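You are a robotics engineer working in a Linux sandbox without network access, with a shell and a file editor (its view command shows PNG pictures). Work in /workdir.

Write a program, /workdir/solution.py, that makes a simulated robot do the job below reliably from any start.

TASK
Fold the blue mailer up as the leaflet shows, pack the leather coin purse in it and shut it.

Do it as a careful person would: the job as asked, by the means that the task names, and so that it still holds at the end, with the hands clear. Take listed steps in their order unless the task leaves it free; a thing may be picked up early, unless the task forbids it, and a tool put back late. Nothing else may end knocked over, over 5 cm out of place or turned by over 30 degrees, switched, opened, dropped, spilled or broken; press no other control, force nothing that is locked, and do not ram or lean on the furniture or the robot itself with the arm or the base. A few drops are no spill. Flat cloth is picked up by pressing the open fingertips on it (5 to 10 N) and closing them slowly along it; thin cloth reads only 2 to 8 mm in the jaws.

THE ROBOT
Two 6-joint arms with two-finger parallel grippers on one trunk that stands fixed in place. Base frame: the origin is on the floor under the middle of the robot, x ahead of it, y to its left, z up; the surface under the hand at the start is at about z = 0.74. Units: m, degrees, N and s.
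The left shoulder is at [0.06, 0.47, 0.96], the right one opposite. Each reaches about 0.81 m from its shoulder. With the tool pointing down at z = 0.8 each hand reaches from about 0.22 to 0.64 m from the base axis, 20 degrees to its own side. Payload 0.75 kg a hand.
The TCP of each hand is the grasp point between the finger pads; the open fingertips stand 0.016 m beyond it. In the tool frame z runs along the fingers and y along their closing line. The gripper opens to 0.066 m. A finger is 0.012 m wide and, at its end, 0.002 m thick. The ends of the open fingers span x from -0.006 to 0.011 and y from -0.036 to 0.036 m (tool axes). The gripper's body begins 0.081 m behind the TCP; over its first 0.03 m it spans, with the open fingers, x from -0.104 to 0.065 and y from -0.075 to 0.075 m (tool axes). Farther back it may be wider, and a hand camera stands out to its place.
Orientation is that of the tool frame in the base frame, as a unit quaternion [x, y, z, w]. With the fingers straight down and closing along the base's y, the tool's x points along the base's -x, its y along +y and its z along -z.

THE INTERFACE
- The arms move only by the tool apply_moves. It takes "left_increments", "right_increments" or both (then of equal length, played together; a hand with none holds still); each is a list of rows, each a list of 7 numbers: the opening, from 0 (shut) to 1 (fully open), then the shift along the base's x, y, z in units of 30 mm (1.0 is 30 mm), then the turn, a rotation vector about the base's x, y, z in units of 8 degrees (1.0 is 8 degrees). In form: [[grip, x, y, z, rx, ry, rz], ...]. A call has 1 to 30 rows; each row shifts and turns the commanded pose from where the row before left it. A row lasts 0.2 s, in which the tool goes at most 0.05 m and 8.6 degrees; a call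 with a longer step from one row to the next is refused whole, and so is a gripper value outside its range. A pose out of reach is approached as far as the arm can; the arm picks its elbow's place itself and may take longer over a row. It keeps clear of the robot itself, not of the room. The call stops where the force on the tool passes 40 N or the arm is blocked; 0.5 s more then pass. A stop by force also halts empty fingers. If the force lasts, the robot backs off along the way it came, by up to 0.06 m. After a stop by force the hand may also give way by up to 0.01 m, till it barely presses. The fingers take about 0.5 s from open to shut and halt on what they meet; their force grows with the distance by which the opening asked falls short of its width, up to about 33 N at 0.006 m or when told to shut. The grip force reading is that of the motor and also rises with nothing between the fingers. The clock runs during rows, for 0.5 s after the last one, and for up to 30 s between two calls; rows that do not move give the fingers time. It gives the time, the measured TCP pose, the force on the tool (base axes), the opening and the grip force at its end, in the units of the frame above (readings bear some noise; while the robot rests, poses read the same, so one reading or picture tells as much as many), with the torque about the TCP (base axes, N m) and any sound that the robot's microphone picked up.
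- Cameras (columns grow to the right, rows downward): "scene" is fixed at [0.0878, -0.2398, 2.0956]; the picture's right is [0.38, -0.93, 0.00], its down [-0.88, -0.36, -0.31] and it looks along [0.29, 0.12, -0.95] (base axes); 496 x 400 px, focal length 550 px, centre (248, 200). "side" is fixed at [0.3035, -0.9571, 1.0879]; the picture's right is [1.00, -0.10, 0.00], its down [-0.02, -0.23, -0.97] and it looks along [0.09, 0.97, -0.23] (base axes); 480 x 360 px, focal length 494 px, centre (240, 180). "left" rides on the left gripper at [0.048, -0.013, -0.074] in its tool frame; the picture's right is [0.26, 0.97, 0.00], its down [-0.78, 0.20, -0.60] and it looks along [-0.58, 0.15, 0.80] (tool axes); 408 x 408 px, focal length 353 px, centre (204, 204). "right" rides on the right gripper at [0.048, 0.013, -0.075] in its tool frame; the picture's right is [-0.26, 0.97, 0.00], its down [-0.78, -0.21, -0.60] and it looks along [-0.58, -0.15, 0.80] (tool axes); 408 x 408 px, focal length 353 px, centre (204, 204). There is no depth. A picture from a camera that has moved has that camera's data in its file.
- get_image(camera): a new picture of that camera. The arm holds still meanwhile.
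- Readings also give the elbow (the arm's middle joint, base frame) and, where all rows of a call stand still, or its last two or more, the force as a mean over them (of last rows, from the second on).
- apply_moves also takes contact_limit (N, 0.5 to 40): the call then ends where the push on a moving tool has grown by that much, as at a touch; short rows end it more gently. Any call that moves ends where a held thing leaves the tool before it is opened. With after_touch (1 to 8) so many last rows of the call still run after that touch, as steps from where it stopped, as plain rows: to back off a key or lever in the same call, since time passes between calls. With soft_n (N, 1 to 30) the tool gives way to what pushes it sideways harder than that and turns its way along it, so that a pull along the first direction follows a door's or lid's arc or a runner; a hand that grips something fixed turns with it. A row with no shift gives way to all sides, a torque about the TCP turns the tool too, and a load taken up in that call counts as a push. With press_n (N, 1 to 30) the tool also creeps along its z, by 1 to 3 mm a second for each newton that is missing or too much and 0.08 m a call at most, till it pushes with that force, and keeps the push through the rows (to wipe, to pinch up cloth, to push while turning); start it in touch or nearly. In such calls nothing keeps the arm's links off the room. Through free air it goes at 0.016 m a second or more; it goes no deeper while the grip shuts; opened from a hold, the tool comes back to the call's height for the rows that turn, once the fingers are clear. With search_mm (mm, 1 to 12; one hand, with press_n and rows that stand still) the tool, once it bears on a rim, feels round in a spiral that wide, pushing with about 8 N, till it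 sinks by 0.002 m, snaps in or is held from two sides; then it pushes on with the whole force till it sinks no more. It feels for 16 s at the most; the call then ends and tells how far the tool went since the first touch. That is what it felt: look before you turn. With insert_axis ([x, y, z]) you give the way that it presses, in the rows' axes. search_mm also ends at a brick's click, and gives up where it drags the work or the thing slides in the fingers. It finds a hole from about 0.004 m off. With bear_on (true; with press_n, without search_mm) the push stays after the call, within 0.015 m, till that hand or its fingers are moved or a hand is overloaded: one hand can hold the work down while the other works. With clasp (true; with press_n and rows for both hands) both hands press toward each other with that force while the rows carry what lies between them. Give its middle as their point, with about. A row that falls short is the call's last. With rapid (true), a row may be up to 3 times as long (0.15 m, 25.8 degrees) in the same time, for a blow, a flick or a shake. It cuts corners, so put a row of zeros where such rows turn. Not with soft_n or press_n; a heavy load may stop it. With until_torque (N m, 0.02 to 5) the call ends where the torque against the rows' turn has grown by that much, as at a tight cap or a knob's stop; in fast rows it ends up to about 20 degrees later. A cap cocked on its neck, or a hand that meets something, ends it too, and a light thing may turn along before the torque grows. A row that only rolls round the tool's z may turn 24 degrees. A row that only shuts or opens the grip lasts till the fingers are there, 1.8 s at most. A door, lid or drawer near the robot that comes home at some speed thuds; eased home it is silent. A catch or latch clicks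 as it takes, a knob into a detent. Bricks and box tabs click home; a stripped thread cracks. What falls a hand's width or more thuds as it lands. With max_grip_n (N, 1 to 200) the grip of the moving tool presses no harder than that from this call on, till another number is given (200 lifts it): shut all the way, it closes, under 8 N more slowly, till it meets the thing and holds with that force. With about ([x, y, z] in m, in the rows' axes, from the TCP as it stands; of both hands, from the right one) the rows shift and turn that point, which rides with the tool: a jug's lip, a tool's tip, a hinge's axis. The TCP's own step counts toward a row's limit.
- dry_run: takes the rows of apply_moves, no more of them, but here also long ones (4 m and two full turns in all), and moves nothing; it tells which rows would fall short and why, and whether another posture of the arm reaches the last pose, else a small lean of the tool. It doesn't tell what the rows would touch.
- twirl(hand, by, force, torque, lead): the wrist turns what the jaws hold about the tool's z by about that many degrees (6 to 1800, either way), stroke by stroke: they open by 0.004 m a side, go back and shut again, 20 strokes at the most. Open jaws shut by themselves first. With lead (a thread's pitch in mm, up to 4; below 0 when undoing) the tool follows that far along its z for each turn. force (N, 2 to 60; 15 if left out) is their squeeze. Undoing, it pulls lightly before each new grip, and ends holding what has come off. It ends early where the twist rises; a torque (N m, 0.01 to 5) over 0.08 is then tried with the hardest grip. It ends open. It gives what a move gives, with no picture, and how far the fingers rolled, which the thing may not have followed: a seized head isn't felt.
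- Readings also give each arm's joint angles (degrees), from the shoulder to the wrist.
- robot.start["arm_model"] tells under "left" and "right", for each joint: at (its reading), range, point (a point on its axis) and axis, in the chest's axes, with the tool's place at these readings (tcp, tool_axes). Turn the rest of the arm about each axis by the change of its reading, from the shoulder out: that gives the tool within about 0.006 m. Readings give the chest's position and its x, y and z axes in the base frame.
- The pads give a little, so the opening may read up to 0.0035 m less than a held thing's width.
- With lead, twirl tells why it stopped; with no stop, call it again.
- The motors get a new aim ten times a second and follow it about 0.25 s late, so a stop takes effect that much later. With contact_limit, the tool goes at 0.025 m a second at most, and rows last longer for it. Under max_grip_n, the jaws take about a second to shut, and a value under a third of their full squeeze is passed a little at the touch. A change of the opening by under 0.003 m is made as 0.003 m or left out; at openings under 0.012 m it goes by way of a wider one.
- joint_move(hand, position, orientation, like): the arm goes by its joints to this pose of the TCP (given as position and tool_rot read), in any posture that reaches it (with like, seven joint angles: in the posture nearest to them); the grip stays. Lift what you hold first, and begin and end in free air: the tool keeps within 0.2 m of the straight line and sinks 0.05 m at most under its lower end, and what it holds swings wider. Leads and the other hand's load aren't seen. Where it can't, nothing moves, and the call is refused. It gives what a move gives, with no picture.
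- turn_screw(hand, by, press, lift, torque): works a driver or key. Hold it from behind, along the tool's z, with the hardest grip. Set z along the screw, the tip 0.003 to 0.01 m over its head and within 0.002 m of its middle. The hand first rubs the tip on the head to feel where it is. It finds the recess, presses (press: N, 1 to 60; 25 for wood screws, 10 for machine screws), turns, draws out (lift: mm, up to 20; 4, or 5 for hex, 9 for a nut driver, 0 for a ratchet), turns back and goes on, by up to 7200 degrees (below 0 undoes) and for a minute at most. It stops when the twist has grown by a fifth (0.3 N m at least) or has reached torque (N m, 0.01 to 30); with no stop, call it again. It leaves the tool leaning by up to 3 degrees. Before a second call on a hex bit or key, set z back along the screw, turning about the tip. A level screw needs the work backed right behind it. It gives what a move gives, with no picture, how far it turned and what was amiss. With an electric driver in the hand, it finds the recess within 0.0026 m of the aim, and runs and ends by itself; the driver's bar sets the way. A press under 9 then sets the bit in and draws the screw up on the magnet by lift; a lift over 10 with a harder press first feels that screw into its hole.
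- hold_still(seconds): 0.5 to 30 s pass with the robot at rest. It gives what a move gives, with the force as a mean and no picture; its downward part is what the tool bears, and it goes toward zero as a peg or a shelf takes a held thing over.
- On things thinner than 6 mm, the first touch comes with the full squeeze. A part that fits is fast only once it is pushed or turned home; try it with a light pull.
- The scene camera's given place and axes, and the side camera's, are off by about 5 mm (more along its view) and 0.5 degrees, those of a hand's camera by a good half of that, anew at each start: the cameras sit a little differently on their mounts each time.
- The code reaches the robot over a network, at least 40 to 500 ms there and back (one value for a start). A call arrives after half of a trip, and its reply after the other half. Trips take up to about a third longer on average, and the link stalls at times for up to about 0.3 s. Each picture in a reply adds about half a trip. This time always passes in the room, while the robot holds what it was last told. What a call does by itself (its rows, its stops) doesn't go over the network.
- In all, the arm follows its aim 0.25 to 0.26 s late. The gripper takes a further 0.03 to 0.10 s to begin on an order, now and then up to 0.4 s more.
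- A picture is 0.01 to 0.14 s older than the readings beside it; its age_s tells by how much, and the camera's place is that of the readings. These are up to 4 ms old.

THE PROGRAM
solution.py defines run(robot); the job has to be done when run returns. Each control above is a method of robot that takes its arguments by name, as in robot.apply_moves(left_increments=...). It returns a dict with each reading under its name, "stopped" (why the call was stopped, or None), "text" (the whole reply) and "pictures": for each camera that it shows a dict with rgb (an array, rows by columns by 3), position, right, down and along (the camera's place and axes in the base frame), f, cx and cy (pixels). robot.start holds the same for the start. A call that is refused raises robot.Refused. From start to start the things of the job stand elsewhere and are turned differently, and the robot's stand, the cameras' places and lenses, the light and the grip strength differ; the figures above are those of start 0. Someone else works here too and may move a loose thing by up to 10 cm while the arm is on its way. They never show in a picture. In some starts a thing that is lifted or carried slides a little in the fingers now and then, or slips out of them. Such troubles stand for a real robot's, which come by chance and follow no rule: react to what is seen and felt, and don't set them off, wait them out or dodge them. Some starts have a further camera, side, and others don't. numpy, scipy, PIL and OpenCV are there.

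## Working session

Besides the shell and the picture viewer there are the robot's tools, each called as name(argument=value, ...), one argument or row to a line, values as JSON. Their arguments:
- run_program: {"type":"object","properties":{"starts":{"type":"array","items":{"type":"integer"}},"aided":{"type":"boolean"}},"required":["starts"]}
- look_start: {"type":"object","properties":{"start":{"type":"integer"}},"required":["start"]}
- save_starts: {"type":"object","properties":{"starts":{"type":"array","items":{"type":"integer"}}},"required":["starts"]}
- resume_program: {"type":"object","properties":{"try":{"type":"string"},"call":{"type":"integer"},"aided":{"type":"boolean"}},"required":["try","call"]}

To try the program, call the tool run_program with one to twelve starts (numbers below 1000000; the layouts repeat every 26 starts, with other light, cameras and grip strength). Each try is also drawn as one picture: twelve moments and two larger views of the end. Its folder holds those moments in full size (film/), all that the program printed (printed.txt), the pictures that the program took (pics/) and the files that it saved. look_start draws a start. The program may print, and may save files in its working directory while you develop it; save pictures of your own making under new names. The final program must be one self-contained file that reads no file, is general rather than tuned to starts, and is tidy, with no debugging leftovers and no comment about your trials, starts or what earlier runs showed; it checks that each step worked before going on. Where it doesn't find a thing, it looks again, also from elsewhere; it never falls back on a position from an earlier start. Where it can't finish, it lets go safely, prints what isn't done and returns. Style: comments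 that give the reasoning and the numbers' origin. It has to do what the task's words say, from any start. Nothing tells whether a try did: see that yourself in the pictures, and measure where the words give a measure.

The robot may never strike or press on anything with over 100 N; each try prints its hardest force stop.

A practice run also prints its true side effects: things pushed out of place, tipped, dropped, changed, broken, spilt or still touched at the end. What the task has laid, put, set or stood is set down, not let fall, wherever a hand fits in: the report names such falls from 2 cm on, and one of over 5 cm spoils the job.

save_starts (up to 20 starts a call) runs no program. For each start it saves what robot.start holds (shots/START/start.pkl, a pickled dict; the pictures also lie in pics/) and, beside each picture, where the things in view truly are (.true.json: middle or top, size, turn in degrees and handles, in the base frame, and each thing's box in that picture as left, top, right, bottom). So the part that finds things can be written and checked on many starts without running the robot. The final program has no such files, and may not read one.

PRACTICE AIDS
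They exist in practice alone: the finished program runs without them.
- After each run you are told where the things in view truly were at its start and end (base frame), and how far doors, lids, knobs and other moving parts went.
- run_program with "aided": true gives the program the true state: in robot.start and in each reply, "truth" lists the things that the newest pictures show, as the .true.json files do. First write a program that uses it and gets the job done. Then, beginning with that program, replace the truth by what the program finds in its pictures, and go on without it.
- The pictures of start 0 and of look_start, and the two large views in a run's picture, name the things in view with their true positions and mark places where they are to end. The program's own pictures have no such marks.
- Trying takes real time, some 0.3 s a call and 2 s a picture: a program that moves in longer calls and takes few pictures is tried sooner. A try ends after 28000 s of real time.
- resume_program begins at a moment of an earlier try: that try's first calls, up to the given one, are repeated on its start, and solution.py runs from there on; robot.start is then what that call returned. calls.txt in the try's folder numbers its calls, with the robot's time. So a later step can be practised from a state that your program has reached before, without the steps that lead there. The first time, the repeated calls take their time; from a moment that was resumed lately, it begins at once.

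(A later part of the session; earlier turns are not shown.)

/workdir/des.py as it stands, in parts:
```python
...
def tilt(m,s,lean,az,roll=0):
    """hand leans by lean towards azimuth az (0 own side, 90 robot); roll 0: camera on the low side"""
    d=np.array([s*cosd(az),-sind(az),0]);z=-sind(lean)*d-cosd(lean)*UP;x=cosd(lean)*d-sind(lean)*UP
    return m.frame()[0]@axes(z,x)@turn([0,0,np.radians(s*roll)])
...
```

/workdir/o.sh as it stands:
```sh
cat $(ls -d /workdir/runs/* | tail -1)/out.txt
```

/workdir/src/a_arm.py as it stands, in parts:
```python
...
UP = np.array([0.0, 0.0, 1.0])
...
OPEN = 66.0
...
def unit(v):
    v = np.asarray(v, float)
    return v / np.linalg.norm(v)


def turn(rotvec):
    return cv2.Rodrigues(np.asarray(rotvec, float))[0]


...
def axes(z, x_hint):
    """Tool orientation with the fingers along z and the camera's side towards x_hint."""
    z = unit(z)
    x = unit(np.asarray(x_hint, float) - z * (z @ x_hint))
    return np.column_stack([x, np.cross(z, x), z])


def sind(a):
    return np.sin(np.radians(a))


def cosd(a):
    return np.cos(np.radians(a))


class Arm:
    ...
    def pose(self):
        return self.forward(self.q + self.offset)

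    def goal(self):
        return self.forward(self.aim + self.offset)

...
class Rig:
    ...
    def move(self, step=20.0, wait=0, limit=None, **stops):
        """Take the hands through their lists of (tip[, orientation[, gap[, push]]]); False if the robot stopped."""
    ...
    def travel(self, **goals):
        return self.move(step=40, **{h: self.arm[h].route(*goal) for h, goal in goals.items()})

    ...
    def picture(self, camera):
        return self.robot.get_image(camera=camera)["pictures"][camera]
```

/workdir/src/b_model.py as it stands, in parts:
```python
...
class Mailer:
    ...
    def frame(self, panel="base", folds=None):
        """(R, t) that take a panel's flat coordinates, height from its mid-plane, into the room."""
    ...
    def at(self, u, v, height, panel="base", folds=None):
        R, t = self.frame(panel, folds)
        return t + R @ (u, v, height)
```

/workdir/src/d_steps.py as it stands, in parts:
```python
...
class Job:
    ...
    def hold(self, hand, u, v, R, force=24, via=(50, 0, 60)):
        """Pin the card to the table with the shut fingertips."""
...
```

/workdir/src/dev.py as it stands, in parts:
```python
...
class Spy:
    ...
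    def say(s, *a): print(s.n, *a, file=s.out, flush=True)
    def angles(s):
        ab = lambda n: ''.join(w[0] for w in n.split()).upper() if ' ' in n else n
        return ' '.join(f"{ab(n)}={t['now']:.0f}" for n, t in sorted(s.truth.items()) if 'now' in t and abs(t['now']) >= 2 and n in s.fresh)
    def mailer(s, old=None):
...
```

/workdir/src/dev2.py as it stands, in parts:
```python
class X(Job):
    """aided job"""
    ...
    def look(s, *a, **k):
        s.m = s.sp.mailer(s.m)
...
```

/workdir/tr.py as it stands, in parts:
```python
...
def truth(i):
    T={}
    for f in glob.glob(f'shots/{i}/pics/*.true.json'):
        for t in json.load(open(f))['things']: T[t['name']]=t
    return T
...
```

```bash
cd /workdir && sh o.sh
```

```text
22 hold r at [-26.6   0.4   1.7] err [-1.6  0.4  0.7] F [-14.  10.  21.] w0  | 351 11 -92.5 
30 front lean2 N7 yaw0 roll3 f0: [17.8 12.8] | 9:0 [19.0 17.1] | 14:0 [19.0 20.7] | 18:0 [19.7 22.9] rest  350 9 -92.3
35 TEXT ['stopped in row 3 (left hand): the force on the tool passed its limit at 40 N (the readings are from after the stop) (hand on the other arm); the commanded pose is now the measured one']
36 TEXT ['left hand out of reach, approached as far as the arm can: row 1 (row 1: the arm would meet the other arm; short by 0.012 m and 2.0 degrees)']
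37 front lean2 N7 yaw0 roll3 f1: [16.5 11.1] | 9:0 [14.4 19.9] | 14:0 [14.7 26.3] | 18:0 [14.8 26.1] rest  351 8 -92.3
44 front lean15 N7 yaw0 roll3 f1: [-4.3 2.9] | 9:0 [-2.5 12.0] | 14:0 [-1.6 15.2] | 18:0 [-0.6 19.4] rest  351 8 -92.4
51 front lean15 N7 yaw10 roll3 f1: [-3.0 3.0] | 9:0 [-1.0 12.3] | 14:0 [-0.7 15.4] | 18:0 [-0.4 19.4] rest  351 8 -92.3
58 front lean2 N5 yaw0 roll3 f1: [-12.9 1.0] | 9:0 [-17.7 14.3] | 14:0 [-10.9 12.6] | 18:0 [-10.8 12.7] rest  353 13 -92.8
65 front lean15 N5 yaw0 roll3 f0: [-4.6 5.7] | 9:0 [-2.8 14.5] | 14:0 [-1.9 18.4] | 18:0 [-1.3 21.2] rest  353 13 -92.9
72 front lean15 N5 yaw10 roll3 f1: [-4.2 6.1] | 9:0 [-5.8 9.7] | 14:0 [-5.2 12.6] | 18:0 [-5.6 15.5] rest  353 13 -92.9
79 front lean2 N9 yaw0 roll3 f1: [6.1 7.3] | 9:0 [3.4 9.7] | 14:0 [5.5 14.3] | 18:0 [3.6 17.0] rest  352 13 -92.9
86 front lean15 N9 yaw0 roll3 f1: [1.1 8.1] | 9:0 [2.7 10.9] | 14:0 [1.9 12.2] | 18:0 [2.3 13.5] rest  352 13 -92.9
93 front lean6 N7 yaw5 roll3 f1: [-1.1 6.1] | 9:0 [-1.0 9.4] | 14:0 [-0.8 11.2] | 18:0 [0.2 13.9] rest  352 13 -92.8
99 TEXT ['left hand out of reach, approached as far as the arm can: row 1 (row 1: the arm would meet the other arm; short by 0.001 m and 4.0 degrees)']
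100 front lean6 N7 yaw5 roll3 f2: [0.9 9.4] | 9:0 [-1.0 9.4] | 14:0 [1.5 18.9] | 18:0 [1.6 19.0] rest  353 13 -92.8
107 front lean-8 N7 yaw0 roll3 f1: [-21.0 0.1] | 9:0 [-22.1 6.2] | 14:0 [-22.0 6.3] | 18:0 [-21.9 6.3] rest  363 9 -94.1
114 front lean15 N7 yaw0 roll3 f0: [-1.0 5.1] | 9:0 [0.3 8.1] | 14:0 [-0.2 10.4] | 18:0 [0.1 12.8] rest  363 9 -94.1
116 TEXT ['stopped in row 6 (left hand): the force on the tool passed its limit at 40 N (the readings are from after the stop); the commanded pose is now the measured one']
121 front lean2 N7 yaw0 roll3 f1: [2.3 3.0] | 9:0 [2.1 4.4] | 14:0 [2.4 4.5] | 18:0 [2.6 4.6] rest  374 10 -96.4
123 TEXT ['stopped in row 6 (left hand): the force on the tool passed its limit at 45 N (the readings are from after the stop); the commanded pose is now the measured one']
128 front lean15 N7 yaw0 roll3 f1: [4.4 5.9] | 9:0 [5.0 14.4] | 14:0 [5.7 16.0] | 18:0 [6.4 18.5] rest  380 10 -98.4
135 front lean35 N7 yaw0 roll3 f1: [-0.2 0.2] | 9:0 [0.4 8.1] | 14:0 [1.2 13.2] | 18:0 [2.5 17.7] rest  393 7 -100.1
```

```bash
cd /workdir && ls
```

```text
an1.py
an2.py
an3.py
an4.py
cal0.py
d1.py
des.py
e1.py
e10.py
e11.py
e12.py
e13.py
e14.py
e15.py
e16.py
e2.py
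e3.py
e4.py
e5.py
e6.py
e7.py
e8.py
e9.py
fit0.py
geo0.py
go.sh
kin0.py
kp0.py
lib0.py
lib1.py
mont.py
o.sh
pics
rect0.py
runs
shots
solution.py
src
start0
top.py
tr.py
v
```

```bash
cd /workdir && cat src/a_arm.py src/b_model.py
```

```text
import numpy as np
import cv2
from scipy.ndimage import map_coordinates
from scipy.spatial.transform import Rotation

# Lengths are in mm throughout; only the calls to the robot use metres.
HANDS = ("left", "right")
SIDE = {"left": -1, "right": 1}       # the end of the mailer that each hand is nearer to
TABLE = 740.0
UP = np.array([0.0, 0.0, 1.0])
TIP = np.array([5.0, 0.0, 16.0])      # middle of the shut fingertips, tool frame
OPEN = 66.0
STIFFNESS = np.array([150.0, 280.0, 280.0, 25.0, 80.0, 25.0])   # of the joints, N m / rad
SAG = np.array([0, 0.19, 0.15, 0.7, 0.5, 0])                     # degrees per N m of gravity
FRICTION = np.array([0.18, 0.43, 0.45, 0.14, 0.26, 0.2])         # degrees by which a turning joint trails
FRICTION_PER_LOAD = np.array([0, 0.12, 0, 0, 0, 0])
JOINTS = [0, 1, 3, 4, 5, 6]           # the third of the seven readings is a dummy


def unit(v):
    v = np.asarray(v, float)
    return v / np.linalg.norm(v)


def turn(rotvec):
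    return cv2.Rodrigues(np.asarray(rotvec, float))[0]


def rotvec(matrix):
    return Rotation.from_matrix(matrix).as_rotvec()


def axes(z, x_hint):
    """Tool orientation with the fingers along z and the camera's side towards x_hint."""
    z = unit(z)
    x = unit(np.asarray(x_hint, float) - z * (z @ x_hint))
    return np.column_stack([x, np.cross(z, x), z])


def sind(a):
    return np.sin(np.radians(a))


def cosd(a):
    return np.cos(np.radians(a))


class Arm:
    def __init__(self, start, name):
        self.name = name
        model = start["arm_model"][name]
        chest = np.array([0.0, 0.0, start["chest position"][2]]) * 1000
        self.q_model = np.radians(model["at"])[JOINTS]
        self.points = np.array(model["point"])[JOINTS] * 1000 + chest
        self.axes = np.array([unit(model["axis"][j]) for j in JOINTS])
        self.limits = np.radians(model["range"])[JOINTS]
        self.tool = Rotation.from_matrix(np.array(model["tool_axes"]).T).as_matrix()
        self.tip = np.array(model["tcp"]) * 1000 + chest + self.tool @ TIP
        self.offset = np.zeros(6)     # true joint angles minus the read ones
        self.trim = np.zeros((2, 6))  # learnt extra lead of a joint that turns up (row 0) or down (row 1)
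        self.read(start)
        self.forget_command()
        self.gap = OPEN

    def forward(self, q, jacobian=False):
        R, t = np.eye(3), np.zeros(3)
        points, directions = np.zeros((6, 3)), np.zeros((6, 3))
        for j in range(6):
            points[j], directions[j] = R @ self.points[j] + t, R @ self.axes[j]
            R = R @ turn(self.axes[j] * (q[j] - self.q_model[j]))
            t = points[j] - R @ self.points[j]
        p, R = R @ self.tip + t, R @ self.tool
        if jacobian:
            self.joints = points
            return p, R, np.vstack([np.cross(directions, p - points).T, directions.T])
        return p, R

    def inverse(self, p, R, q):
        scale = np.array([1, 1, 1, 200, 200, 200.0])
        q = q.copy()
        for _ in range(60):
            p1, R1, J = self.forward(q, True)
            error = np.r_[p - p1, rotvec(R @ R1.T)] * scale
            if np.abs(error).max() < 0.01:
                break
            J = J * scale[:, None]
            step = np.linalg.solve(J.T @ J + 4 * np.eye(6), J.T @ error)
            q += step * min(1, 0.3 / np.abs(step).max())
        return q

    def route(self, p, R, gap):
        """Stops on a straight line to (p, R), the wrist joints turning evenly, so that the wrist neither
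        stretches out on the way nor meets its limits."""
        q0 = self.aim + self.offset
        q1 = self.inverse(p, R, q0)
        if q1[4] < 0:
            q1 = q1 * (1, 1, 1, 1, -1, 1) + (0, 0, 0, np.pi, 0, np.pi)
        q1[3:] = (q1[3:] + np.pi) % (2 * np.pi) - np.pi
        p0, stops = self.forward(q0)[0], []
        n = int(max(1, np.linalg.norm(p - p0) / 30, np.degrees(np.abs(q1 - q0).max()) / 6))
        for t in np.arange(1, n + 1) / n:
            q = q0 + (q1 - q0) * t
            for _ in range(4):
                tip, _, J = self.forward(q, True)
                q[:3] += np.linalg.solve(J[:3, :3].T @ J[:3, :3] + 100 * np.eye(3), J[:3, :3].T @ (p0 + (p - p0) * t - tip))
            stops.append((*self.forward(q), gap))
        return stops

    def read(self, reply):
        R = Rotation.from_quat(reply[self.name + "_tool_rot"]).as_matrix()
        p = np.array(reply[self.name + "_position"]) * 1000 + R @ TIP
        self.q = self.inverse(p, R, np.radians(reply[self.name + "_joint angles"])[JOINTS])
        self.force = np.array(reply[self.name + "_wrist_force"])
        self.width = reply[self.name + "_width"] * 1000

    def forget_command(self):
        self.way, self.push = np.zeros(6), np.zeros(3)
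        self.guess_command()

    def guess_command(self):
        """A row that falls short leaves the command where the arm got to."""
        self.aim, self.anchor = self.q.copy(), self.q.copy()
        self.command = self.forward(self.aim + self.lead())

    def pose(self):
        return self.forward(self.q + self.offset)

    def goal(self):
        return self.forward(self.aim + self.offset)

    def lead(self):
        """How far the command has to lead the joints: their sag under gravity, friction and push."""
        p, R, J = self.forward(self.aim, True)
        shoulder, elbow, wrist = self.joints[[1, 2, 4]]
        load = np.zeros(6)
        for centre, kg, n in (((shoulder + elbow) / 2, 0.8, 2), ((elbow + wrist) / 2, 0.75, 3), (wrist + 90 * R[:, 2], 0.75, 6)):
            load[:n] += (np.cross(centre - self.joints, -9.81e-3 * kg * UP) * J[3:].T).sum(1)[:n]
        drag = FRICTION + FRICTION_PER_LOAD * np.abs(load)
        trim = np.where(self.way > 0, self.trim[0], self.trim[1]) * np.abs(self.way)
        return np.radians(self.way * drag - SAG * load) + trim + J[:3].T @ self.push / 1000 / STIFFNESS

    def row(self, p, R, gap, push):
        """The row that brings the true fingertips to (p, R), pushing there with this force."""
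        self.push = push
        self.aim = self.inverse(p, R, self.aim + self.offset) - self.offset
        # Play of 0.05 degrees keeps the lead from flipping on a joint that barely moves.
        play = np.radians(0.05)
        moved = np.abs(self.aim - self.anchor) > play
        self.way[moved] = np.sign(self.aim - self.anchor)[moved]
        self.anchor = np.clip(self.anchor, self.aim - play, self.aim + play)
        p1, R1 = self.forward(self.aim + self.lead())
        p0, R0 = self.command
        shift, spin = (p1 - R1 @ TIP) - (p0 - R0 @ TIP), np.degrees(rotvec(R1 @ R0.T))
        scale = min(1, 49 / (np.linalg.norm(shift) + 1e-9), 8.5 / (np.linalg.norm(spin) + 1e-9))
        # The robot counts in 0.1 mm and 0.01 degrees; rounding here keeps both sums alike.
        shift, spin = np.round(shift * scale, 1), np.round(spin * scale, 2)
        R1 = turn(np.radians(spin)) @ R0
        self.command = (p0 - R0 @ TIP + shift + R1 @ TIP, R1)
        self.gap = gap
        return [float(v) for v in (gap / OPEN, *shift / 30, *spin / 8)]

    def learn(self):
        """After a free move, what is left of the error goes into the lead for that direction."""
        error = np.clip(self.aim - self.q, -0.01, 0.01)
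        self.trim[(self.way < 0).astype(int), range(6)] += 0.7 * error
        self.trim = np.clip(self.trim, -0.012, 0.012)


def glide(start, end, step=20.0, degrees=7.5):
    """Evenly spaced (tip, orientation, gap, push) from start, exclusive, to end."""
    (p0, R0, _, f0), (p1, R1, gap, f1) = start, end
    spin = rotvec(R1 @ R0.T)
    n = int(max(1, np.ceil(np.linalg.norm(p1 - p0) / step), np.ceil(np.degrees(np.linalg.norm(spin)) / degrees)))
    return [(p0 + (p1 - p0) * k / n, turn(spin * k / n) @ R0, gap, f0 + (f1 - f0) * k / n) for k in range(1, n + 1)]


class Rig:
    def __init__(self, robot):
        self.robot = robot
        self.arm = {h: Arm(robot.start, h) for h in HANDS}
        self.reply = robot.start

    def path(self, hand, stops, step):
        arm = self.arm[hand]
        last, rows = (*arm.goal(), arm.gap, arm.push), []
        for stop in stops:
            stop = tuple(stop) + (None,) * (4 - len(stop))
            stop = (np.asarray(stop[0], float),) + tuple(b if a is None else a for a, b in zip(stop[1:], last[1:]))
            rows += glide(last, stop, step)
            last = stop
        return rows

    def move(self, step=20.0, wait=0, limit=None, **stops):
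        """Take the hands through their lists of (tip[, orientation[, gap[, push]]]); False if the robot stopped."""
        paths = {h: self.path(h, s, step) for h, s in stops.items()}
        n = max(map(len, paths.values())) + wait
        for first in range(0, n, 30):
            args = {h + "_increments": [self.arm[h].row(*path[min(k, len(path) - 1)])
                                        for k in range(first, min(n, first + 30))] for h, path in paths.items()}
            if limit:
                args["contact_limit"] = limit
            self.reply = self.robot.apply_moves(**args)
            for arm in self.arm.values():
                arm.read(self.reply)
            if self.reply["stopped"]:
                for h in paths:
                    self.arm[h].forget_command()
                return False
            for h in paths:
                if h + " hand out of reach" in self.reply["text"]:
                    self.arm[h].guess_command()
                    return False
        return True

    def travel(self, **goals):
        return self.move(step=40, **{h: self.arm[h].route(*goal) for h, goal in goals.items()})

    def settle(self, tolerance=1.0, rounds=2, **stops):
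        """A free move that is repeated until the readings agree with the last stop."""
        self.move(wait=1, **stops)
        for _ in range(rounds):
            off = {h: [self.arm[h].goal()] for h in stops
                   if np.linalg.norm(self.arm[h].pose()[0] - self.arm[h].goal()[0]) > tolerance}
            if not off:
                break
            for h in off:
                self.arm[h].learn()
            self.move(wait=1, **off)

    def jump(self, hand, p, R):
        """A move by the joints; it also tells exactly which pose the robot is commanded to."""
        arm = self.arm[hand]
        aim = arm.inverse(p, R, arm.q + arm.offset) - arm.offset
        p1, R1 = arm.forward(aim)
        position, quaternion = np.round((p1 - R1 @ TIP) / 1000, 4), Rotation.from_matrix(R1).as_quat()
        self.reply = self.robot.joint_move(hand=hand, position=position.tolist(), orientation=quaternion.tolist())
        arm.read(self.reply)
        arm.forget_command()
        arm.command = (position * 1000 + R1 @ TIP, R1)

    def picture(self, camera):
        return self.robot.get_image(camera=camera)["pictures"][camera]


# ---------------------------------------------------------------- the mailer
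# Coordinates on the flat blank: u runs to the right along the base, v from its middle towards the
# lid. The outlines were measured in the hand cameras' pictures; the card is 2 mm thick.
def mirrored(half):
    return half + [(-u, v) for u, v in half[::-1] if u]


def make_panels():
    """name: (parent, a point of the crease, direction away from the crease, outline)."""
    panels = {
        "base": (None, (0, 0), (0, 0), mirrored([(87, -51.2), (87, 51.2)])),
        "front": ("base", (0, -51.2), (0, -1), mirrored([(0, -88), (7.4, -91.2), (10.5, -98.6), (84.2, -98.6), (84.2, -51.2)])),
        "back": ("base", (0, 51.2), (0, 1), mirrored([(84.2, 51.2), (84.2, 98.6)])),
        "lid": ("back", (0, 98.6), (0, 1), mirrored([(77.1, 98.6), (77.1, 198.4)])),
        "tuck": ("lid", (0, 198.4), (0, 1), mirrored([(72, 198.4), (72, 219), (70.3, 227), (66, 234), (59, 238.7), (51, 240.3)])),
    }
    ear = [(84.2, 54.2), (126, 54.2), (130, 58), (130, 81), (105, 95.4), (84.2, 96.7)]
    wing = [(77.1, 101.3), (88, 106), (96, 113.3), (106.4, 127.8), (114.8, 143.5), (114.8, 180), (77.1, 192.5)]
    for hand, s in SIDE.items():
        for name, parent, u0, outline in (
                ("front ear", "front", 84.2, [(u, -v) for u, v in ear]),
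                ("back ear", "back", 84.2, ear),
                ("wing", "lid", 77.1, wing),
                ("outer", "base", 87, [(87, -52.2), (134.6, -52.2), (134.6, 52.2), (87, 52.2)]),
                ("top", hand + " outer", 134.6, [(134.6, -48.7), (140.2, -48.7), (140.2, 48.7), (134.6, 48.7)]),
                ("inner", hand + " top", 140.2, [(140.2, -48.4), (185.5, -45.5), (185.5, 45.5), (140.2, 48.4)])):
            panels[hand + " " + name] = (parent, (s * u0, 0), (s, 0), [(s * u, v) for u, v in outline])
    return panels


PANELS = make_panels()


def rim(panel, spacing):
    """Points along a panel's outline, in flat coordinates."""
    corners = np.array([(u, v, 0.0) for u, v in PANELS[panel][3]])
    return np.vstack([np.linspace(a, b, int(np.linalg.norm(b - a) / spacing) + 1, endpoint=False)
                      for a, b in zip(corners, np.roll(corners, -1, 0))])


class Mailer:
    """Where the mailer lies and how far each crease is folded (degrees, 0 is flat)."""

    def __init__(self, x, y, yaw):
        self.x, self.y, self.yaw = x, y, yaw
        self.fold = dict.fromkeys(list(PANELS)[1:], 0.0)

    def frame(self, panel="base", folds=None):
        """(R, t) that take a panel's flat coordinates, height from its mid-plane, into the room."""
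        parent, crease, away, _ = PANELS[panel]
        if parent is None:
            return turn(UP * np.radians(self.yaw)), np.array([self.x, self.y, TABLE + 1])
        R, t = self.frame(parent, folds)
        angle = (folds or {}).get(panel, self.fold[panel])
        hinge, crease = turn(np.radians(angle) * np.array([away[1], -away[0], 0.0])), np.array([*crease, 0.0])
        return R @ hinge, t + R @ (crease - hinge @ crease)

    def at(self, u, v, height, panel="base", folds=None):
        R, t = self.frame(panel, folds)
        return t + R @ (u, v, height)
```

```bash
cd /workdir && cat src/d_steps.py src/dev.py src/dev2.py e15.py e16.py go.sh o.sh
```

```text
# ---------------------------------------------------------------- the job
OTHER = {"left": "right", "right": "left"}


def leaning(yaw, hand, lean, towards=0.0, roll=0.0):
    """The hand leans from upright towards its own side (0) or the robot (90). Unrolled, its camera is
    on the low side; rolled by 90 it faces the robot and the fingers close along the lean."""
    s = SIDE[hand]
    d = np.array([s * cosd(towards), -sind(towards), 0])
    R = axes(-sind(lean) * d - cosd(lean) * UP, cosd(lean) * d - sind(lean) * UP)
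    return turn(UP * np.radians(yaw)) @ R @ turn(UP * np.radians(s * roll))


class Job:
    def at(self, hand, u, v, z):
        """A point by the mailer: u towards this hand's side, z above the table."""
        return self.m.at(SIDE[hand] * u, v, z - 1)

    def tilt(self, hand, lean, towards=0.0, roll=0.0):
        return leaning(self.m.yaw, hand, lean, towards, roll)

    def home(self, *hands):
        self.rig.travel(**{h: (np.array([370.0, -SIDE[h] * 250, TABLE + 150]), leaning(-90, h, 8), OPEN) for h in hands or HANDS})

    def rise(self, hand, *by):
        arm = self.arm[hand]
        arm.push = np.zeros(3)
        p = arm.goal()[0]
        self.rig.move(**{hand: [(p + self.m.frame()[0] @ (SIDE[hand] * u, v, z),) for u, v, z in by]})

    def hold(self, hand, u, v, R, force=24, via=(50, 0, 60)):
        """Pin the card to the table with the shut fingertips."""
        self.rig.travel(**{hand: (self.at(hand, u + via[0], v + via[1], via[2]), R, 0)})
        self.rig.move(**{hand: [(self.at(hand, u, v, 14),)]})
        self.rig.move(step=3, **{hand: [(self.at(hand, u, v, 1),)]})
        self.arm[hand].push = -force * UP
        self.rig.move(**{hand: [self.arm[hand].goal()]})
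        self.note("hold", hand)

    def slide(self, x, y, yaw, u, v):
        """Drag the blank with a fingertip of each hand on it."""
        start = np.array([self.m.x, self.m.y, self.m.yaw])
        R = {h: self.tilt(h, 8, 0, 90) for h in HANDS}
        self.rig.travel(**{h: (self.at(h, u, v, 70), R[h], 0) for h in HANDS})
        self.rig.move(**{h: [(self.at(h, u, v, 12),)] for h in HANDS})
        self.rig.move(step=3, **{h: [(self.at(h, u, v, 1),)] for h in HANDS})
        stops = {h: [] for h in HANDS}
        for t in np.linspace(0, 1, 6):
            m = Mailer(*(start + t * ((x, y, yaw) - start)))
            for h in HANDS:
                stops[h].append((m.at(SIDE[h] * u, v, 0), leaning(m.yaw, h, 8, 0, 90)))
        for h in HANDS:
            self.arm[h].push = -7 * UP + 3.5 * unit(stops[h][-1][0] - stops[h][0][0])
        self.rig.move(step=10, **stops)
        for h in HANDS:
            self.note("slid", h)
            self.arm[h].push = np.zeros(3)
        self.rig.move(**{h: [self.arm[h].goal(), (self.arm[h].goal()[0] + 60 * UP,)] for h in HANDS})

    def park_purse(self):
        (x, y), yaw = self.find_purse()
        yaw = (yaw + 90 + 90) % 180 - 90 - 90
        R = axes(-UP, (cosd(yaw), sind(yaw), 0))
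        rig = self.rig
        rig.travel(right=(np.array([x, y, TABLE + 70]), R, OPEN))
        rig.move(step=10, right=[((x, y, TABLE + 9),)])
        rig.move(wait=5, right=[((x, y, TABLE + 9), R, 44)])
        self.note("purse", "right")
        R = axes(-UP, (0, -1, 0))
        rig.move(right=[((x, y, TABLE + 15),), ((500, -340, TABLE + 15), R), ((500, -340, TABLE + 9),)])
        rig.move(wait=2, right=[((500, -340, TABLE + 9), R, OPEN)])
        rig.move(right=[((500, -340, TABLE + 70),)])

    def peel(self, hand, hinge, panel, edge, inward, lean_to, lean, press, top):
        """Raise a flap by friction: the pad of the outer finger is pressed against its edge and lifts it."""
        rig, arm, m = self.rig, self.arm[hand], self.m
        B, rest = m.frame()[0], max(0.0, m.fold[hinge])
        flat_inward = unit((*inward, 0))
        inward = B @ flat_inward
        along = np.cross(inward, UP) * np.sign(np.cross(inward, UP) @ B @ (*lean_to, 0))
        R = turn(np.radians(6) * np.cross(inward, UP)) @ axes(-sind(lean) * along - cosd(lean) * UP, along)
        corner = 5 * R[:, 0] - OPEN / 2 * R[:, 1] * np.sign(R[:, 1] @ inward)
        point = lambda angle: m.at(*edge, -1, panel, {hinge: angle}) - corner
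        height = (point(rest) + corner)[2] - TABLE
        under = min(height, 12)
        outside = point(rest) - 6 * inward - under * UP
        rig.travel(**{hand: (outside + (under + 25) * UP, R, OPEN)})
        sink = 0 * UP
        if height < 12:
            rig.settle(**{hand: [(outside + 10 * UP,)]})
            rig.move(step=3, **{hand: [(outside - 4 * UP,)]})
            sink = (arm.pose()[0] - outside)[2] * UP
            stops = []
        else:
            stops = [(outside,)]
        if height < 3:
            top = 38
        rig.move(step=3, wait=1, **{hand: stops + [(point(rest) + 1.6 * inward + sink - (under + 1) * UP, R, OPEN, press * inward - 2 * UP)]})
        self.note("engaged", hand)
        stops = []
        for a in np.arange(rest + 2, top + 1, 3):
            radial = m.frame(panel, {hinge: a})[0] @ flat_inward
            deep = np.interp(a, (38, 60), (under, 12))
            stops.append((point(a) + 1.6 * inward + sink - deep * UP, R, OPEN, np.interp(a, (38, 60), (press, 1)) * radial))
        rig.move(step=5, **{hand: stops})
        self.note("lifted", hand)
        rig.move(**{hand: [(point(a) - 10 * inward - 6 * UP, R, OPEN, 0 * UP) for a in np.arange(top - 5, 0.4 * top, -10)]})
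        self.rise(hand, (0, 0, 25))
        self.look()
        self.note("rest")

    def touching(self, panel, folds, tip, away, R, gap=0.0):
        """The place nearest to tip, seen from the direction away, at which the fingers touch the panel."""
        # The fingers are a pyramid: 10 by 4 mm at their tips, with these slopes.
        faces = np.array([(0, 0, 1), (0, 0, -1), (1, 0, 0.22), (-1, 0, 0.42), (0, 1, 0.47), (0, -1, 0.47)])
        reach = np.array([0, 66, 5, 5, gap / 2 + 2, gap / 2 + 2])
        frame, origin = self.m.frame(panel, folds)
        card = rim(panel, 1.5) @ frame.T + origin - frame[:, 2]
        rate = faces @ R.T @ away
        rate = np.where(np.abs(rate) < 1e-6, 1e-6, rate)
        cross = ((card - tip) @ R @ faces.T - reach) / rate
        enter, leave = cross[:, rate > 0].max(1), cross[:, rate < 0].min(1)
        shifts = list(leave[enter < leave])
        outline = np.array(PANELS[panel][3], np.float32)
        for x in (-5, 5):
            for y in (-gap / 2 - 2, gap / 2 + 2):
                corner, step = frame.T @ (tip + R @ (x, y, 0) - origin), frame.T @ away
                shift = (-1 - corner[2]) / min(step[2], -1e-6)
                if cv2.pointPolygonTest(outline, tuple(map(float, (corner + shift * step)[:2])), False) >= 0:
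                    shifts.append(shift)
        return tip + max(shifts, default=0.0) * away

    def overfold(self, hand, hinge, panel, edge, R, top):
        """Push a wall well past upright and keep it there, so that it springs back to upright."""
        m = self.m
        away = m.frame()[0] @ (*PANELS[hinge][2], 0)
        def stop(angle, off=0.0):
            folds = {hinge: angle}
            return self.touching(panel, folds, m.at(*edge, -1, panel, folds) - 12 * UP, away, R) + off * away, R, 0
        rest = m.fold[hinge]
        first = stop(rest, 12)[0]
        self.rig.travel(**{hand: (first + 40 * UP, R, 0)})
        self.rig.move(step=8, **{hand: [(first,)] + [stop(a) for a in np.linspace(rest, top, 14)]})
        self.note("over", hand)
        self.rig.robot.hold_still(seconds=15)
        self.note("over", hand)
        self.rig.move(**{hand: [stop(a, 4) for a in np.linspace(top - 10, 65, 5)]})

    def back_wall(self):
        self.hold("right", -50, -20, self.tilt("right", 40, 0, 90))
        for attempt in range(5):
            self.peel("left", "back", "left wing", (-95, 186.6), (0.315, -0.949), (-1, 0), 30, 5, 85)
            if self.m.fold["back"] > 25:
                break
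        self.rise("right", (0, 0, 30))
        self.look()
        self.hold("right", 120, -8, self.tilt("right", 40, -15, 90), via=(0, 0, 30))
        self.overfold("left", "back", "left wing", (-86, 189.5), self.tilt("left", 25, -15), 141)
        self.rise("left", (50, 0, 20))
        self.rise("right", (0, 0, 15), (60, 0, 50))
        self.home()

    def front_wall(self):
        self.hold("right", 0, -10, self.tilt("right", 42, 0, -90), via=(20, 0, 60))
        for attempt in range(6):
            self.peel("left", "front", "front", (-55, -98.6), (0, 1), (-1, 0), 15, 7, 90)
            if self.m.fold["front"] > 25:
                break
        self.rise("right", (0, 0, 30), (120, 0, 30))
        self.look()
        self.hold("right", 120, 8, self.tilt("right", 40, -15, 90), via=(0, 0, 30))
        self.overfold("left", "front", "front", (-30, -98.6), self.tilt("left", 12, 0), 136)
        self.rise("left", (0, 0, 40))
        self.rise("right", (0, 0, 15), (60, 0, 50))
        self.home()

    def ear(self, hand, wall, R, top=155):
        m, s, panel = self.m, SIDE[hand], f"{hand} {wall} ear"
        v = 77 if wall == "back" else -77
        def stop(angle, off=0.0):
            folds = {panel: angle}
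            away = unit(-m.frame(panel, folds)[0][:, 2] * (1, 1, 0))
            return self.touching(panel, folds, m.at(s * 118, v, -1, panel, folds), away, R) + off * away, R, 0
        rest = m.fold[panel]
        first = stop(rest, 7)[0]
        self.rig.travel(**{hand: (first - 35 * R[:, 2] + 10 * UP, R, 0)})
        self.rig.move(step=8, **{hand: [(first,)] + [stop(a) for a in np.linspace(rest, top, 16)]})
        self.note("ear", hand)
        self.rig.robot.hold_still(seconds=10)
        self.note("ear", hand)
        self.rig.move(**{hand: [stop(a, 3) for a in np.linspace(top - 15, 80, 5)]})
        self.rig.move(**{hand: [(self.arm[hand].goal()[0] - 35 * R[:, 2] + 10 * UP,)]})
        self.note("rest")

    def ears(self, hand):
        other = OTHER[hand]
        self.hold(other, 115, 0, self.tilt(other, 40, -15, 90))
        self.ear(hand, "front", self.tilt(hand, 8, 60))
        self.look()
        self.ear(hand, "back", self.tilt(hand, 32, 95, 180))
        self.rise(other, (0, 0, 15), (60, 0, 50))
        self.home()


# ---------------- development only
import pickle, os, sys
np.set_printoptions(suppress=True, linewidth=200, precision=1)
RESUME = None
def short(n):
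    n = n.replace('blue mailer ', '').replace('lid wing', 'wing').replace('wall top', 'top').replace(' wall', '').replace(' flap', '')
    return {'blue mailer': 'base', 'leather coin purse': 'purse'}.get(n, n)
def load_log(name):
    L = []
    with open(f'/workdir/runs/{name}/log.pkl', 'rb') as f:
        while True:
            try: L.append(pickle.load(f))
            except EOFError: return L
class Spy:
    def __init__(s, robot):
        s.robot = robot; s.start = robot.start; s.Refused = robot.Refused; s.n = 0; s.ex = None; s.truth = {}; s.fresh = []
        s.out = open('out.txt', 'w'); s.f = open('log.pkl', 'wb'); s.state = None
        if RESUME:
            s.state = pickle.load(open(f'/workdir/runs/{RESUME[0]}/state{RESUME[1]}.pkl', 'rb')); s.n = RESUME[1]
            s.start = s.state['start']; s.truth = s.state['truth']
        pickle.dump(s.start, s.f); s.see(robot.start)
    def see(s, r):
        for t in r.get('truth', []): s.truth[short(t['name'])] = t
        if 'truth' in r: s.fresh = [short(t['name']) for t in r['truth']]
    def __getattr__(s, name):
        def f(**kw):
            try: r = getattr(s.robot, name)(**kw)
            except s.robot.Refused as e: r = dict(refused=str(e))
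            s.n += 1
            pickle.dump((s.n, name, kw, r), s.f); s.f.flush()
            if 'refused' in r: s.say('REFUSED', name, r['refused'][:200]); raise s.robot.Refused(r['refused'])
            s.see(r)
            if name != 'get_image':
                ex = [l for l in r['text'].split('\n') if l and not l.startswith(('left_', 'right_', 'time_s', 'chest', 'stops so far', 'every row')) and 'joints allow a turn' not in l]
                if ex and ex != s.ex: s.say('TEXT', str(ex)[:200])
                s.ex = ex
            return r
        return f
    def say(s, *a): print(s.n, *a, file=s.out, flush=True)
    def angles(s):
        ab = lambda n: ''.join(w[0] for w in n.split()).upper() if ' ' in n else n
        return ' '.join(f"{ab(n)}={t['now']:.0f}" for n, t in sorted(s.truth.items()) if 'now' in t and abs(t['now']) >= 2 and n in s.fresh)
    def mailer(s, old=None):
        b = s.truth['base']; m = Mailer(b['centre'][0] * 1000, b['centre'][1] * 1000, b['yaw'])
        if old and 'base' not in s.fresh: m.x, m.y, m.yaw = old.x, old.y, old.yaw
        for n in m.fold:
            if n in s.truth: m.fold[n] = s.truth[n]['now']
        N = [n for n in m.fold if n in s.fresh]
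        def res(x):
            m.x, m.y, m.yaw = x; r = []
            for n in N:
                u, v = PANELS[n][1]; v = v or {'front ear': -74.9, 'back ear': 74.9, 'wing': 148.5}.get(n.split(' ', 1)[-1], 0)
                r += list(m.at(u, v, 0, n)[:2] - np.array(s.truth[n]['pivot'][:2]) * 1000)
            return np.array(r)
        if len(N) >= 4:
            x = np.array([m.x, m.y, m.yaw], float)
            for _ in range(3):
                r = res(x); x = x - np.linalg.lstsq(np.array([(res(x + e * .01) - r) / .01 for e in np.eye(3)]).T, r, rcond=None)[0]
            res(x)
        return m
class X(Job):
    """aided job"""
    def __init__(s, robot):
        s.sp = Spy(robot); s.rig = Rig(s.sp); s.m = None; s.arm = s.rig.arm
        s.arm['left'].offset = np.radians([0.38, -0.23, 0.09, -0.71, -0.19, -1.85]); s.arm['right'].offset = np.radians([-0.79, 0.86, -1.64, 1.99, 1.82, -0.34])
        if s.sp.state:
            for h in HANDS: s.arm[h].__dict__.update(s.sp.state['arm'][h])
            s.m = s.sp.state['m']; m = Mailer(0, 0, 0); m.__dict__.update(s.m); s.m = m
        else:
            for h in HANDS: s.rig.jump(h, *s.arm[h].pose())
        s.look()
    def look(s, *a, **k):
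        s.m = s.sp.mailer(s.m)
    def mark(s, tag, pics=('scene',)):
        for c in pics: s.rig.picture(c)
        s.look(); s.sp.say('=====', tag, s.sp.angles(), 'box %.1f %.1f %.1f' % (s.m.x, s.m.y, s.m.yaw))
        pickle.dump(dict(start=s.sp.start, truth=s.sp.truth, arm={h: s.arm[h].__dict__ for h in HANDS}, m=s.m.__dict__), open(f'state{s.sp.n}.pkl', 'wb'))
    def note(s, tag, h=None):
        m = s.sp.mailer(s.m); txt = ''
        if h:
            a = s.arm[h]; B = s.m.frame()[0]
            txt = f"{h[0]} at {B.T @ (a.pose()[0] - s.m.at(0, 0, -1))} err {B.T @ (a.pose()[0] - a.goal()[0])} F {np.round(B.T @ a.force)} w{a.width:.0f}"
        s.sp.say(tag, txt, s.sp.angles(), '| %.0f %.0f %.1f' % (m.x, m.y, m.yaw), s.sp.truth['base'].get('tilt') or '')
    def find_purse(s):
        t = s.sp.truth['purse']; return np.array(t['centre'][:2]) * 1000, t['yaw']
RESUME=('028_start20',17)
def run(robot):
    j=X(robot)
    j.back_wall();j.mark('back')
    j.slide(385,0,-90,155,-15);j.home();j.mark('slid')
    j.front_wall();j.mark('front')
    j.ears('left');j.mark('ears left')
    j.ears('right');j.mark('ears right',('scene','side','left','right'))
RESUME=('028_start20',17)
def trial(j,hand,hinge,panel,edge,inward,lean_to,lean,press,tops,yaw=15,roll=5,follow=0,step=1.5):
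    rig,arm,m=j.rig,j.arm[hand],j.m
    B=m.frame()[0];fi=unit((*inward,0));inward=B@fi
    along=np.cross(inward,UP)*np.sign(np.cross(inward,UP)@B@(*lean_to,0))
    R=turn(np.radians(yaw)*np.cross(along,inward))@turn(np.radians(roll)*np.cross(inward,UP))@axes(-sind(lean)*along-cosd(lean)*UP,along)
    c=np.array([5*np.sign(lean),-33*np.sign(R[:,1]@inward),0])
    pt=lambda a:m.at(*edge,-1,panel,{hinge:a})
    out=pt(0)-4*inward-R@c
    rig.travel(**{hand:(out+12*UP,R,OPEN)})
    rig.move(step=3,**{hand:[(out+4*UP,),(out-3*UP,)]})
    sink=(arm.pose()[0]-out)[2]*UP
    rig.move(step=2,wait=2,**{hand:[(pt(0)+1.6*inward+sink-UP-R@c,R,OPEN,press*inward-UP)]})
    def rel():
        mm=j.sp.mailer(m);p,Q=arm.pose();F,t=mm.frame(panel);d=F.T@(p+Q@c-mm.at(*edge,-1,panel))
        return f"[{d@fi:.1f} {d[2]:.1f}]"
    s=f"{hinge} lean{lean} N{press} yaw{yaw} roll{roll} f{follow}: {rel()}";a0=0
    for top in tops:
        stops=[]
        for a in np.linspace(a0,top,max(2,int((top-a0)/step)+1))[1:]:
            Q=turn(-np.radians(follow*a)*np.cross(inward,UP))@R
            radial=m.frame(panel,{hinge:a})[0]@fi
            stops.append((pt(a)+1.6*radial+sink-Q@c,Q,OPEN,press*radial))
        rig.move(step=8,**{hand:stops});a0=top
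        s+=f" | {top}:{j.sp.truth[hinge]['now']:.0f} {rel()}"
    p=arm.goal()[0]
    rig.move(**{hand:[(out-3*inward+UP*max(14,(p-out)[2]),R,OPEN,0*UP)]});j.look()
    j.sp.say(s,'rest',j.sp.angles(),'%.0f %.0f %.1f'%(j.m.x,j.m.y,j.m.yaw))
def run(robot):
    j=X(robot);j.rig.picture('scene')
    j.hold('right',-25,0,j.tilt('right',42,0,90),27)
    a=j.arm['right'];j.rig.move(right=[(*a.goal(),0,a.push+np.array([-4.,0,0]))])
    for lean,yaw,N,roll,f in((2,0,7,3,0),(2,0,7,3,1),(15,0,7,3,1),(15,10,7,3,1),(2,0,5,3,1),(15,0,5,3,0),(15,10,5,3,1),(2,0,9,3,1),(15,0,9,3,1),(6,5,7,3,1),(6,5,7,3,2),(-8,0,7,3,1),(15,0,7,3,0),(2,0,7,3,1),(15,0,7,3,1),(35,0,7,3,1)):
        trial(j,'left','front','front',(-45,-98.6),(0,1),(-1,0),lean,N,[9,14,18],yaw,roll,f)
cat src/a_arm.py src/b_model.py src/d_steps.py src/dev.py src/dev2.py $1 > solution.py
cat $(ls -d /workdir/runs/* | tail -1)/out.txt
```

```bash
cd /workdir && cat > e17.py <<'EOF'
RESUME=('028_start20',17)
def trial(j,hand,hinge,panel,edge,inward,lean_to,lean,press,down,top,rows,yaw=5,roll=5):
    rig,arm,m=j.rig,j.arm[hand],j.m
    B=m.frame()[0];fi=unit((*inward,0));inward=B@fi
    along=np.cross(inward,UP)*np.sign(np.cross(inward,UP)@B@(*lean_to,0))
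    R=turn(np.radians(yaw)*np.cross(along,inward))@turn(np.radians(roll)*np.cross(inward,UP))@axes(-sind(lean)*along-cosd(lean)*UP,along)
    c=np.array([5*np.sign(lean),-33*np.sign(R[:,1]@inward),0])
    pt=lambda a:m.at(*edge,-1,panel,{hinge:a})
    out=pt(0)-4*inward-R@c
    rig.travel(**{hand:(out+12*UP,R,OPEN)})
    rig.move(step=3,**{hand:[(out+4*UP,),(out-3*UP,)]})
    sink=(arm.pose()[0]-out)[2]*UP
    def rel():
        mm=j.sp.mailer(m);p,Q=arm.pose();F,t=mm.frame(panel);d=F.T@(p+Q@c-mm.at(*edge,-1,panel))
        return f"[{d@fi:.1f} {d[2]:.1f}]"
    s=f"lean{lean} N{press} down{down} rows{rows}: {rel()}"
    p=pt(0)+1.6*inward+sink-R@c
    rig.move(step=2,wait=1,**{hand:[(p,R,OPEN,press*inward-UP)]});s+=rel()
    rig.move(wait=2,**{hand:[(p,R,OPEN,press*inward-down*UP)]});s+=rel()
    stops=[]
    for a in np.linspace(0,top,rows+1)[1:]:
        radial=m.frame(panel,{hinge:a})[0]@fi
        stops.append((pt(a)+1.6*radial+sink-R@c,R,OPEN,press*radial))
    rig.move(step=30,**{hand:stops})
    s+=f" | {top}:{j.sp.truth[hinge]['now']:.0f} {rel()}"
    p=arm.goal()[0]
    rig.move(**{hand:[(out-3*inward+UP*max(14,(p-out)[2]),R,OPEN,0*UP)]});j.look()
    j.sp.say(s,'rest',j.sp.angles(),'%.0f %.0f %.1f'%(j.m.x,j.m.y,j.m.yaw))
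def run(robot):
    j=X(robot);j.rig.picture('scene')
    j.hold('right',0,0,j.tilt('right',40,0,90),27)
    for lean,N,down,rows in((15,7,16,8),(15,7,16,2),(15,7,1,2),(3,7,16,8),(3,7,16,2),(15,5,16,4),(15,7,22,4),(30,7,16,4),(15,7,10,4),(15,7,16,4),(15,9,20,4),(3,7,16,4)):
        trial(j,'left','front','front',(-35,-98.6),(0,1),(-1,0),lean,N,down,14,rows)
EOF
sh go.sh e17.py
```

```text
(no output)
```

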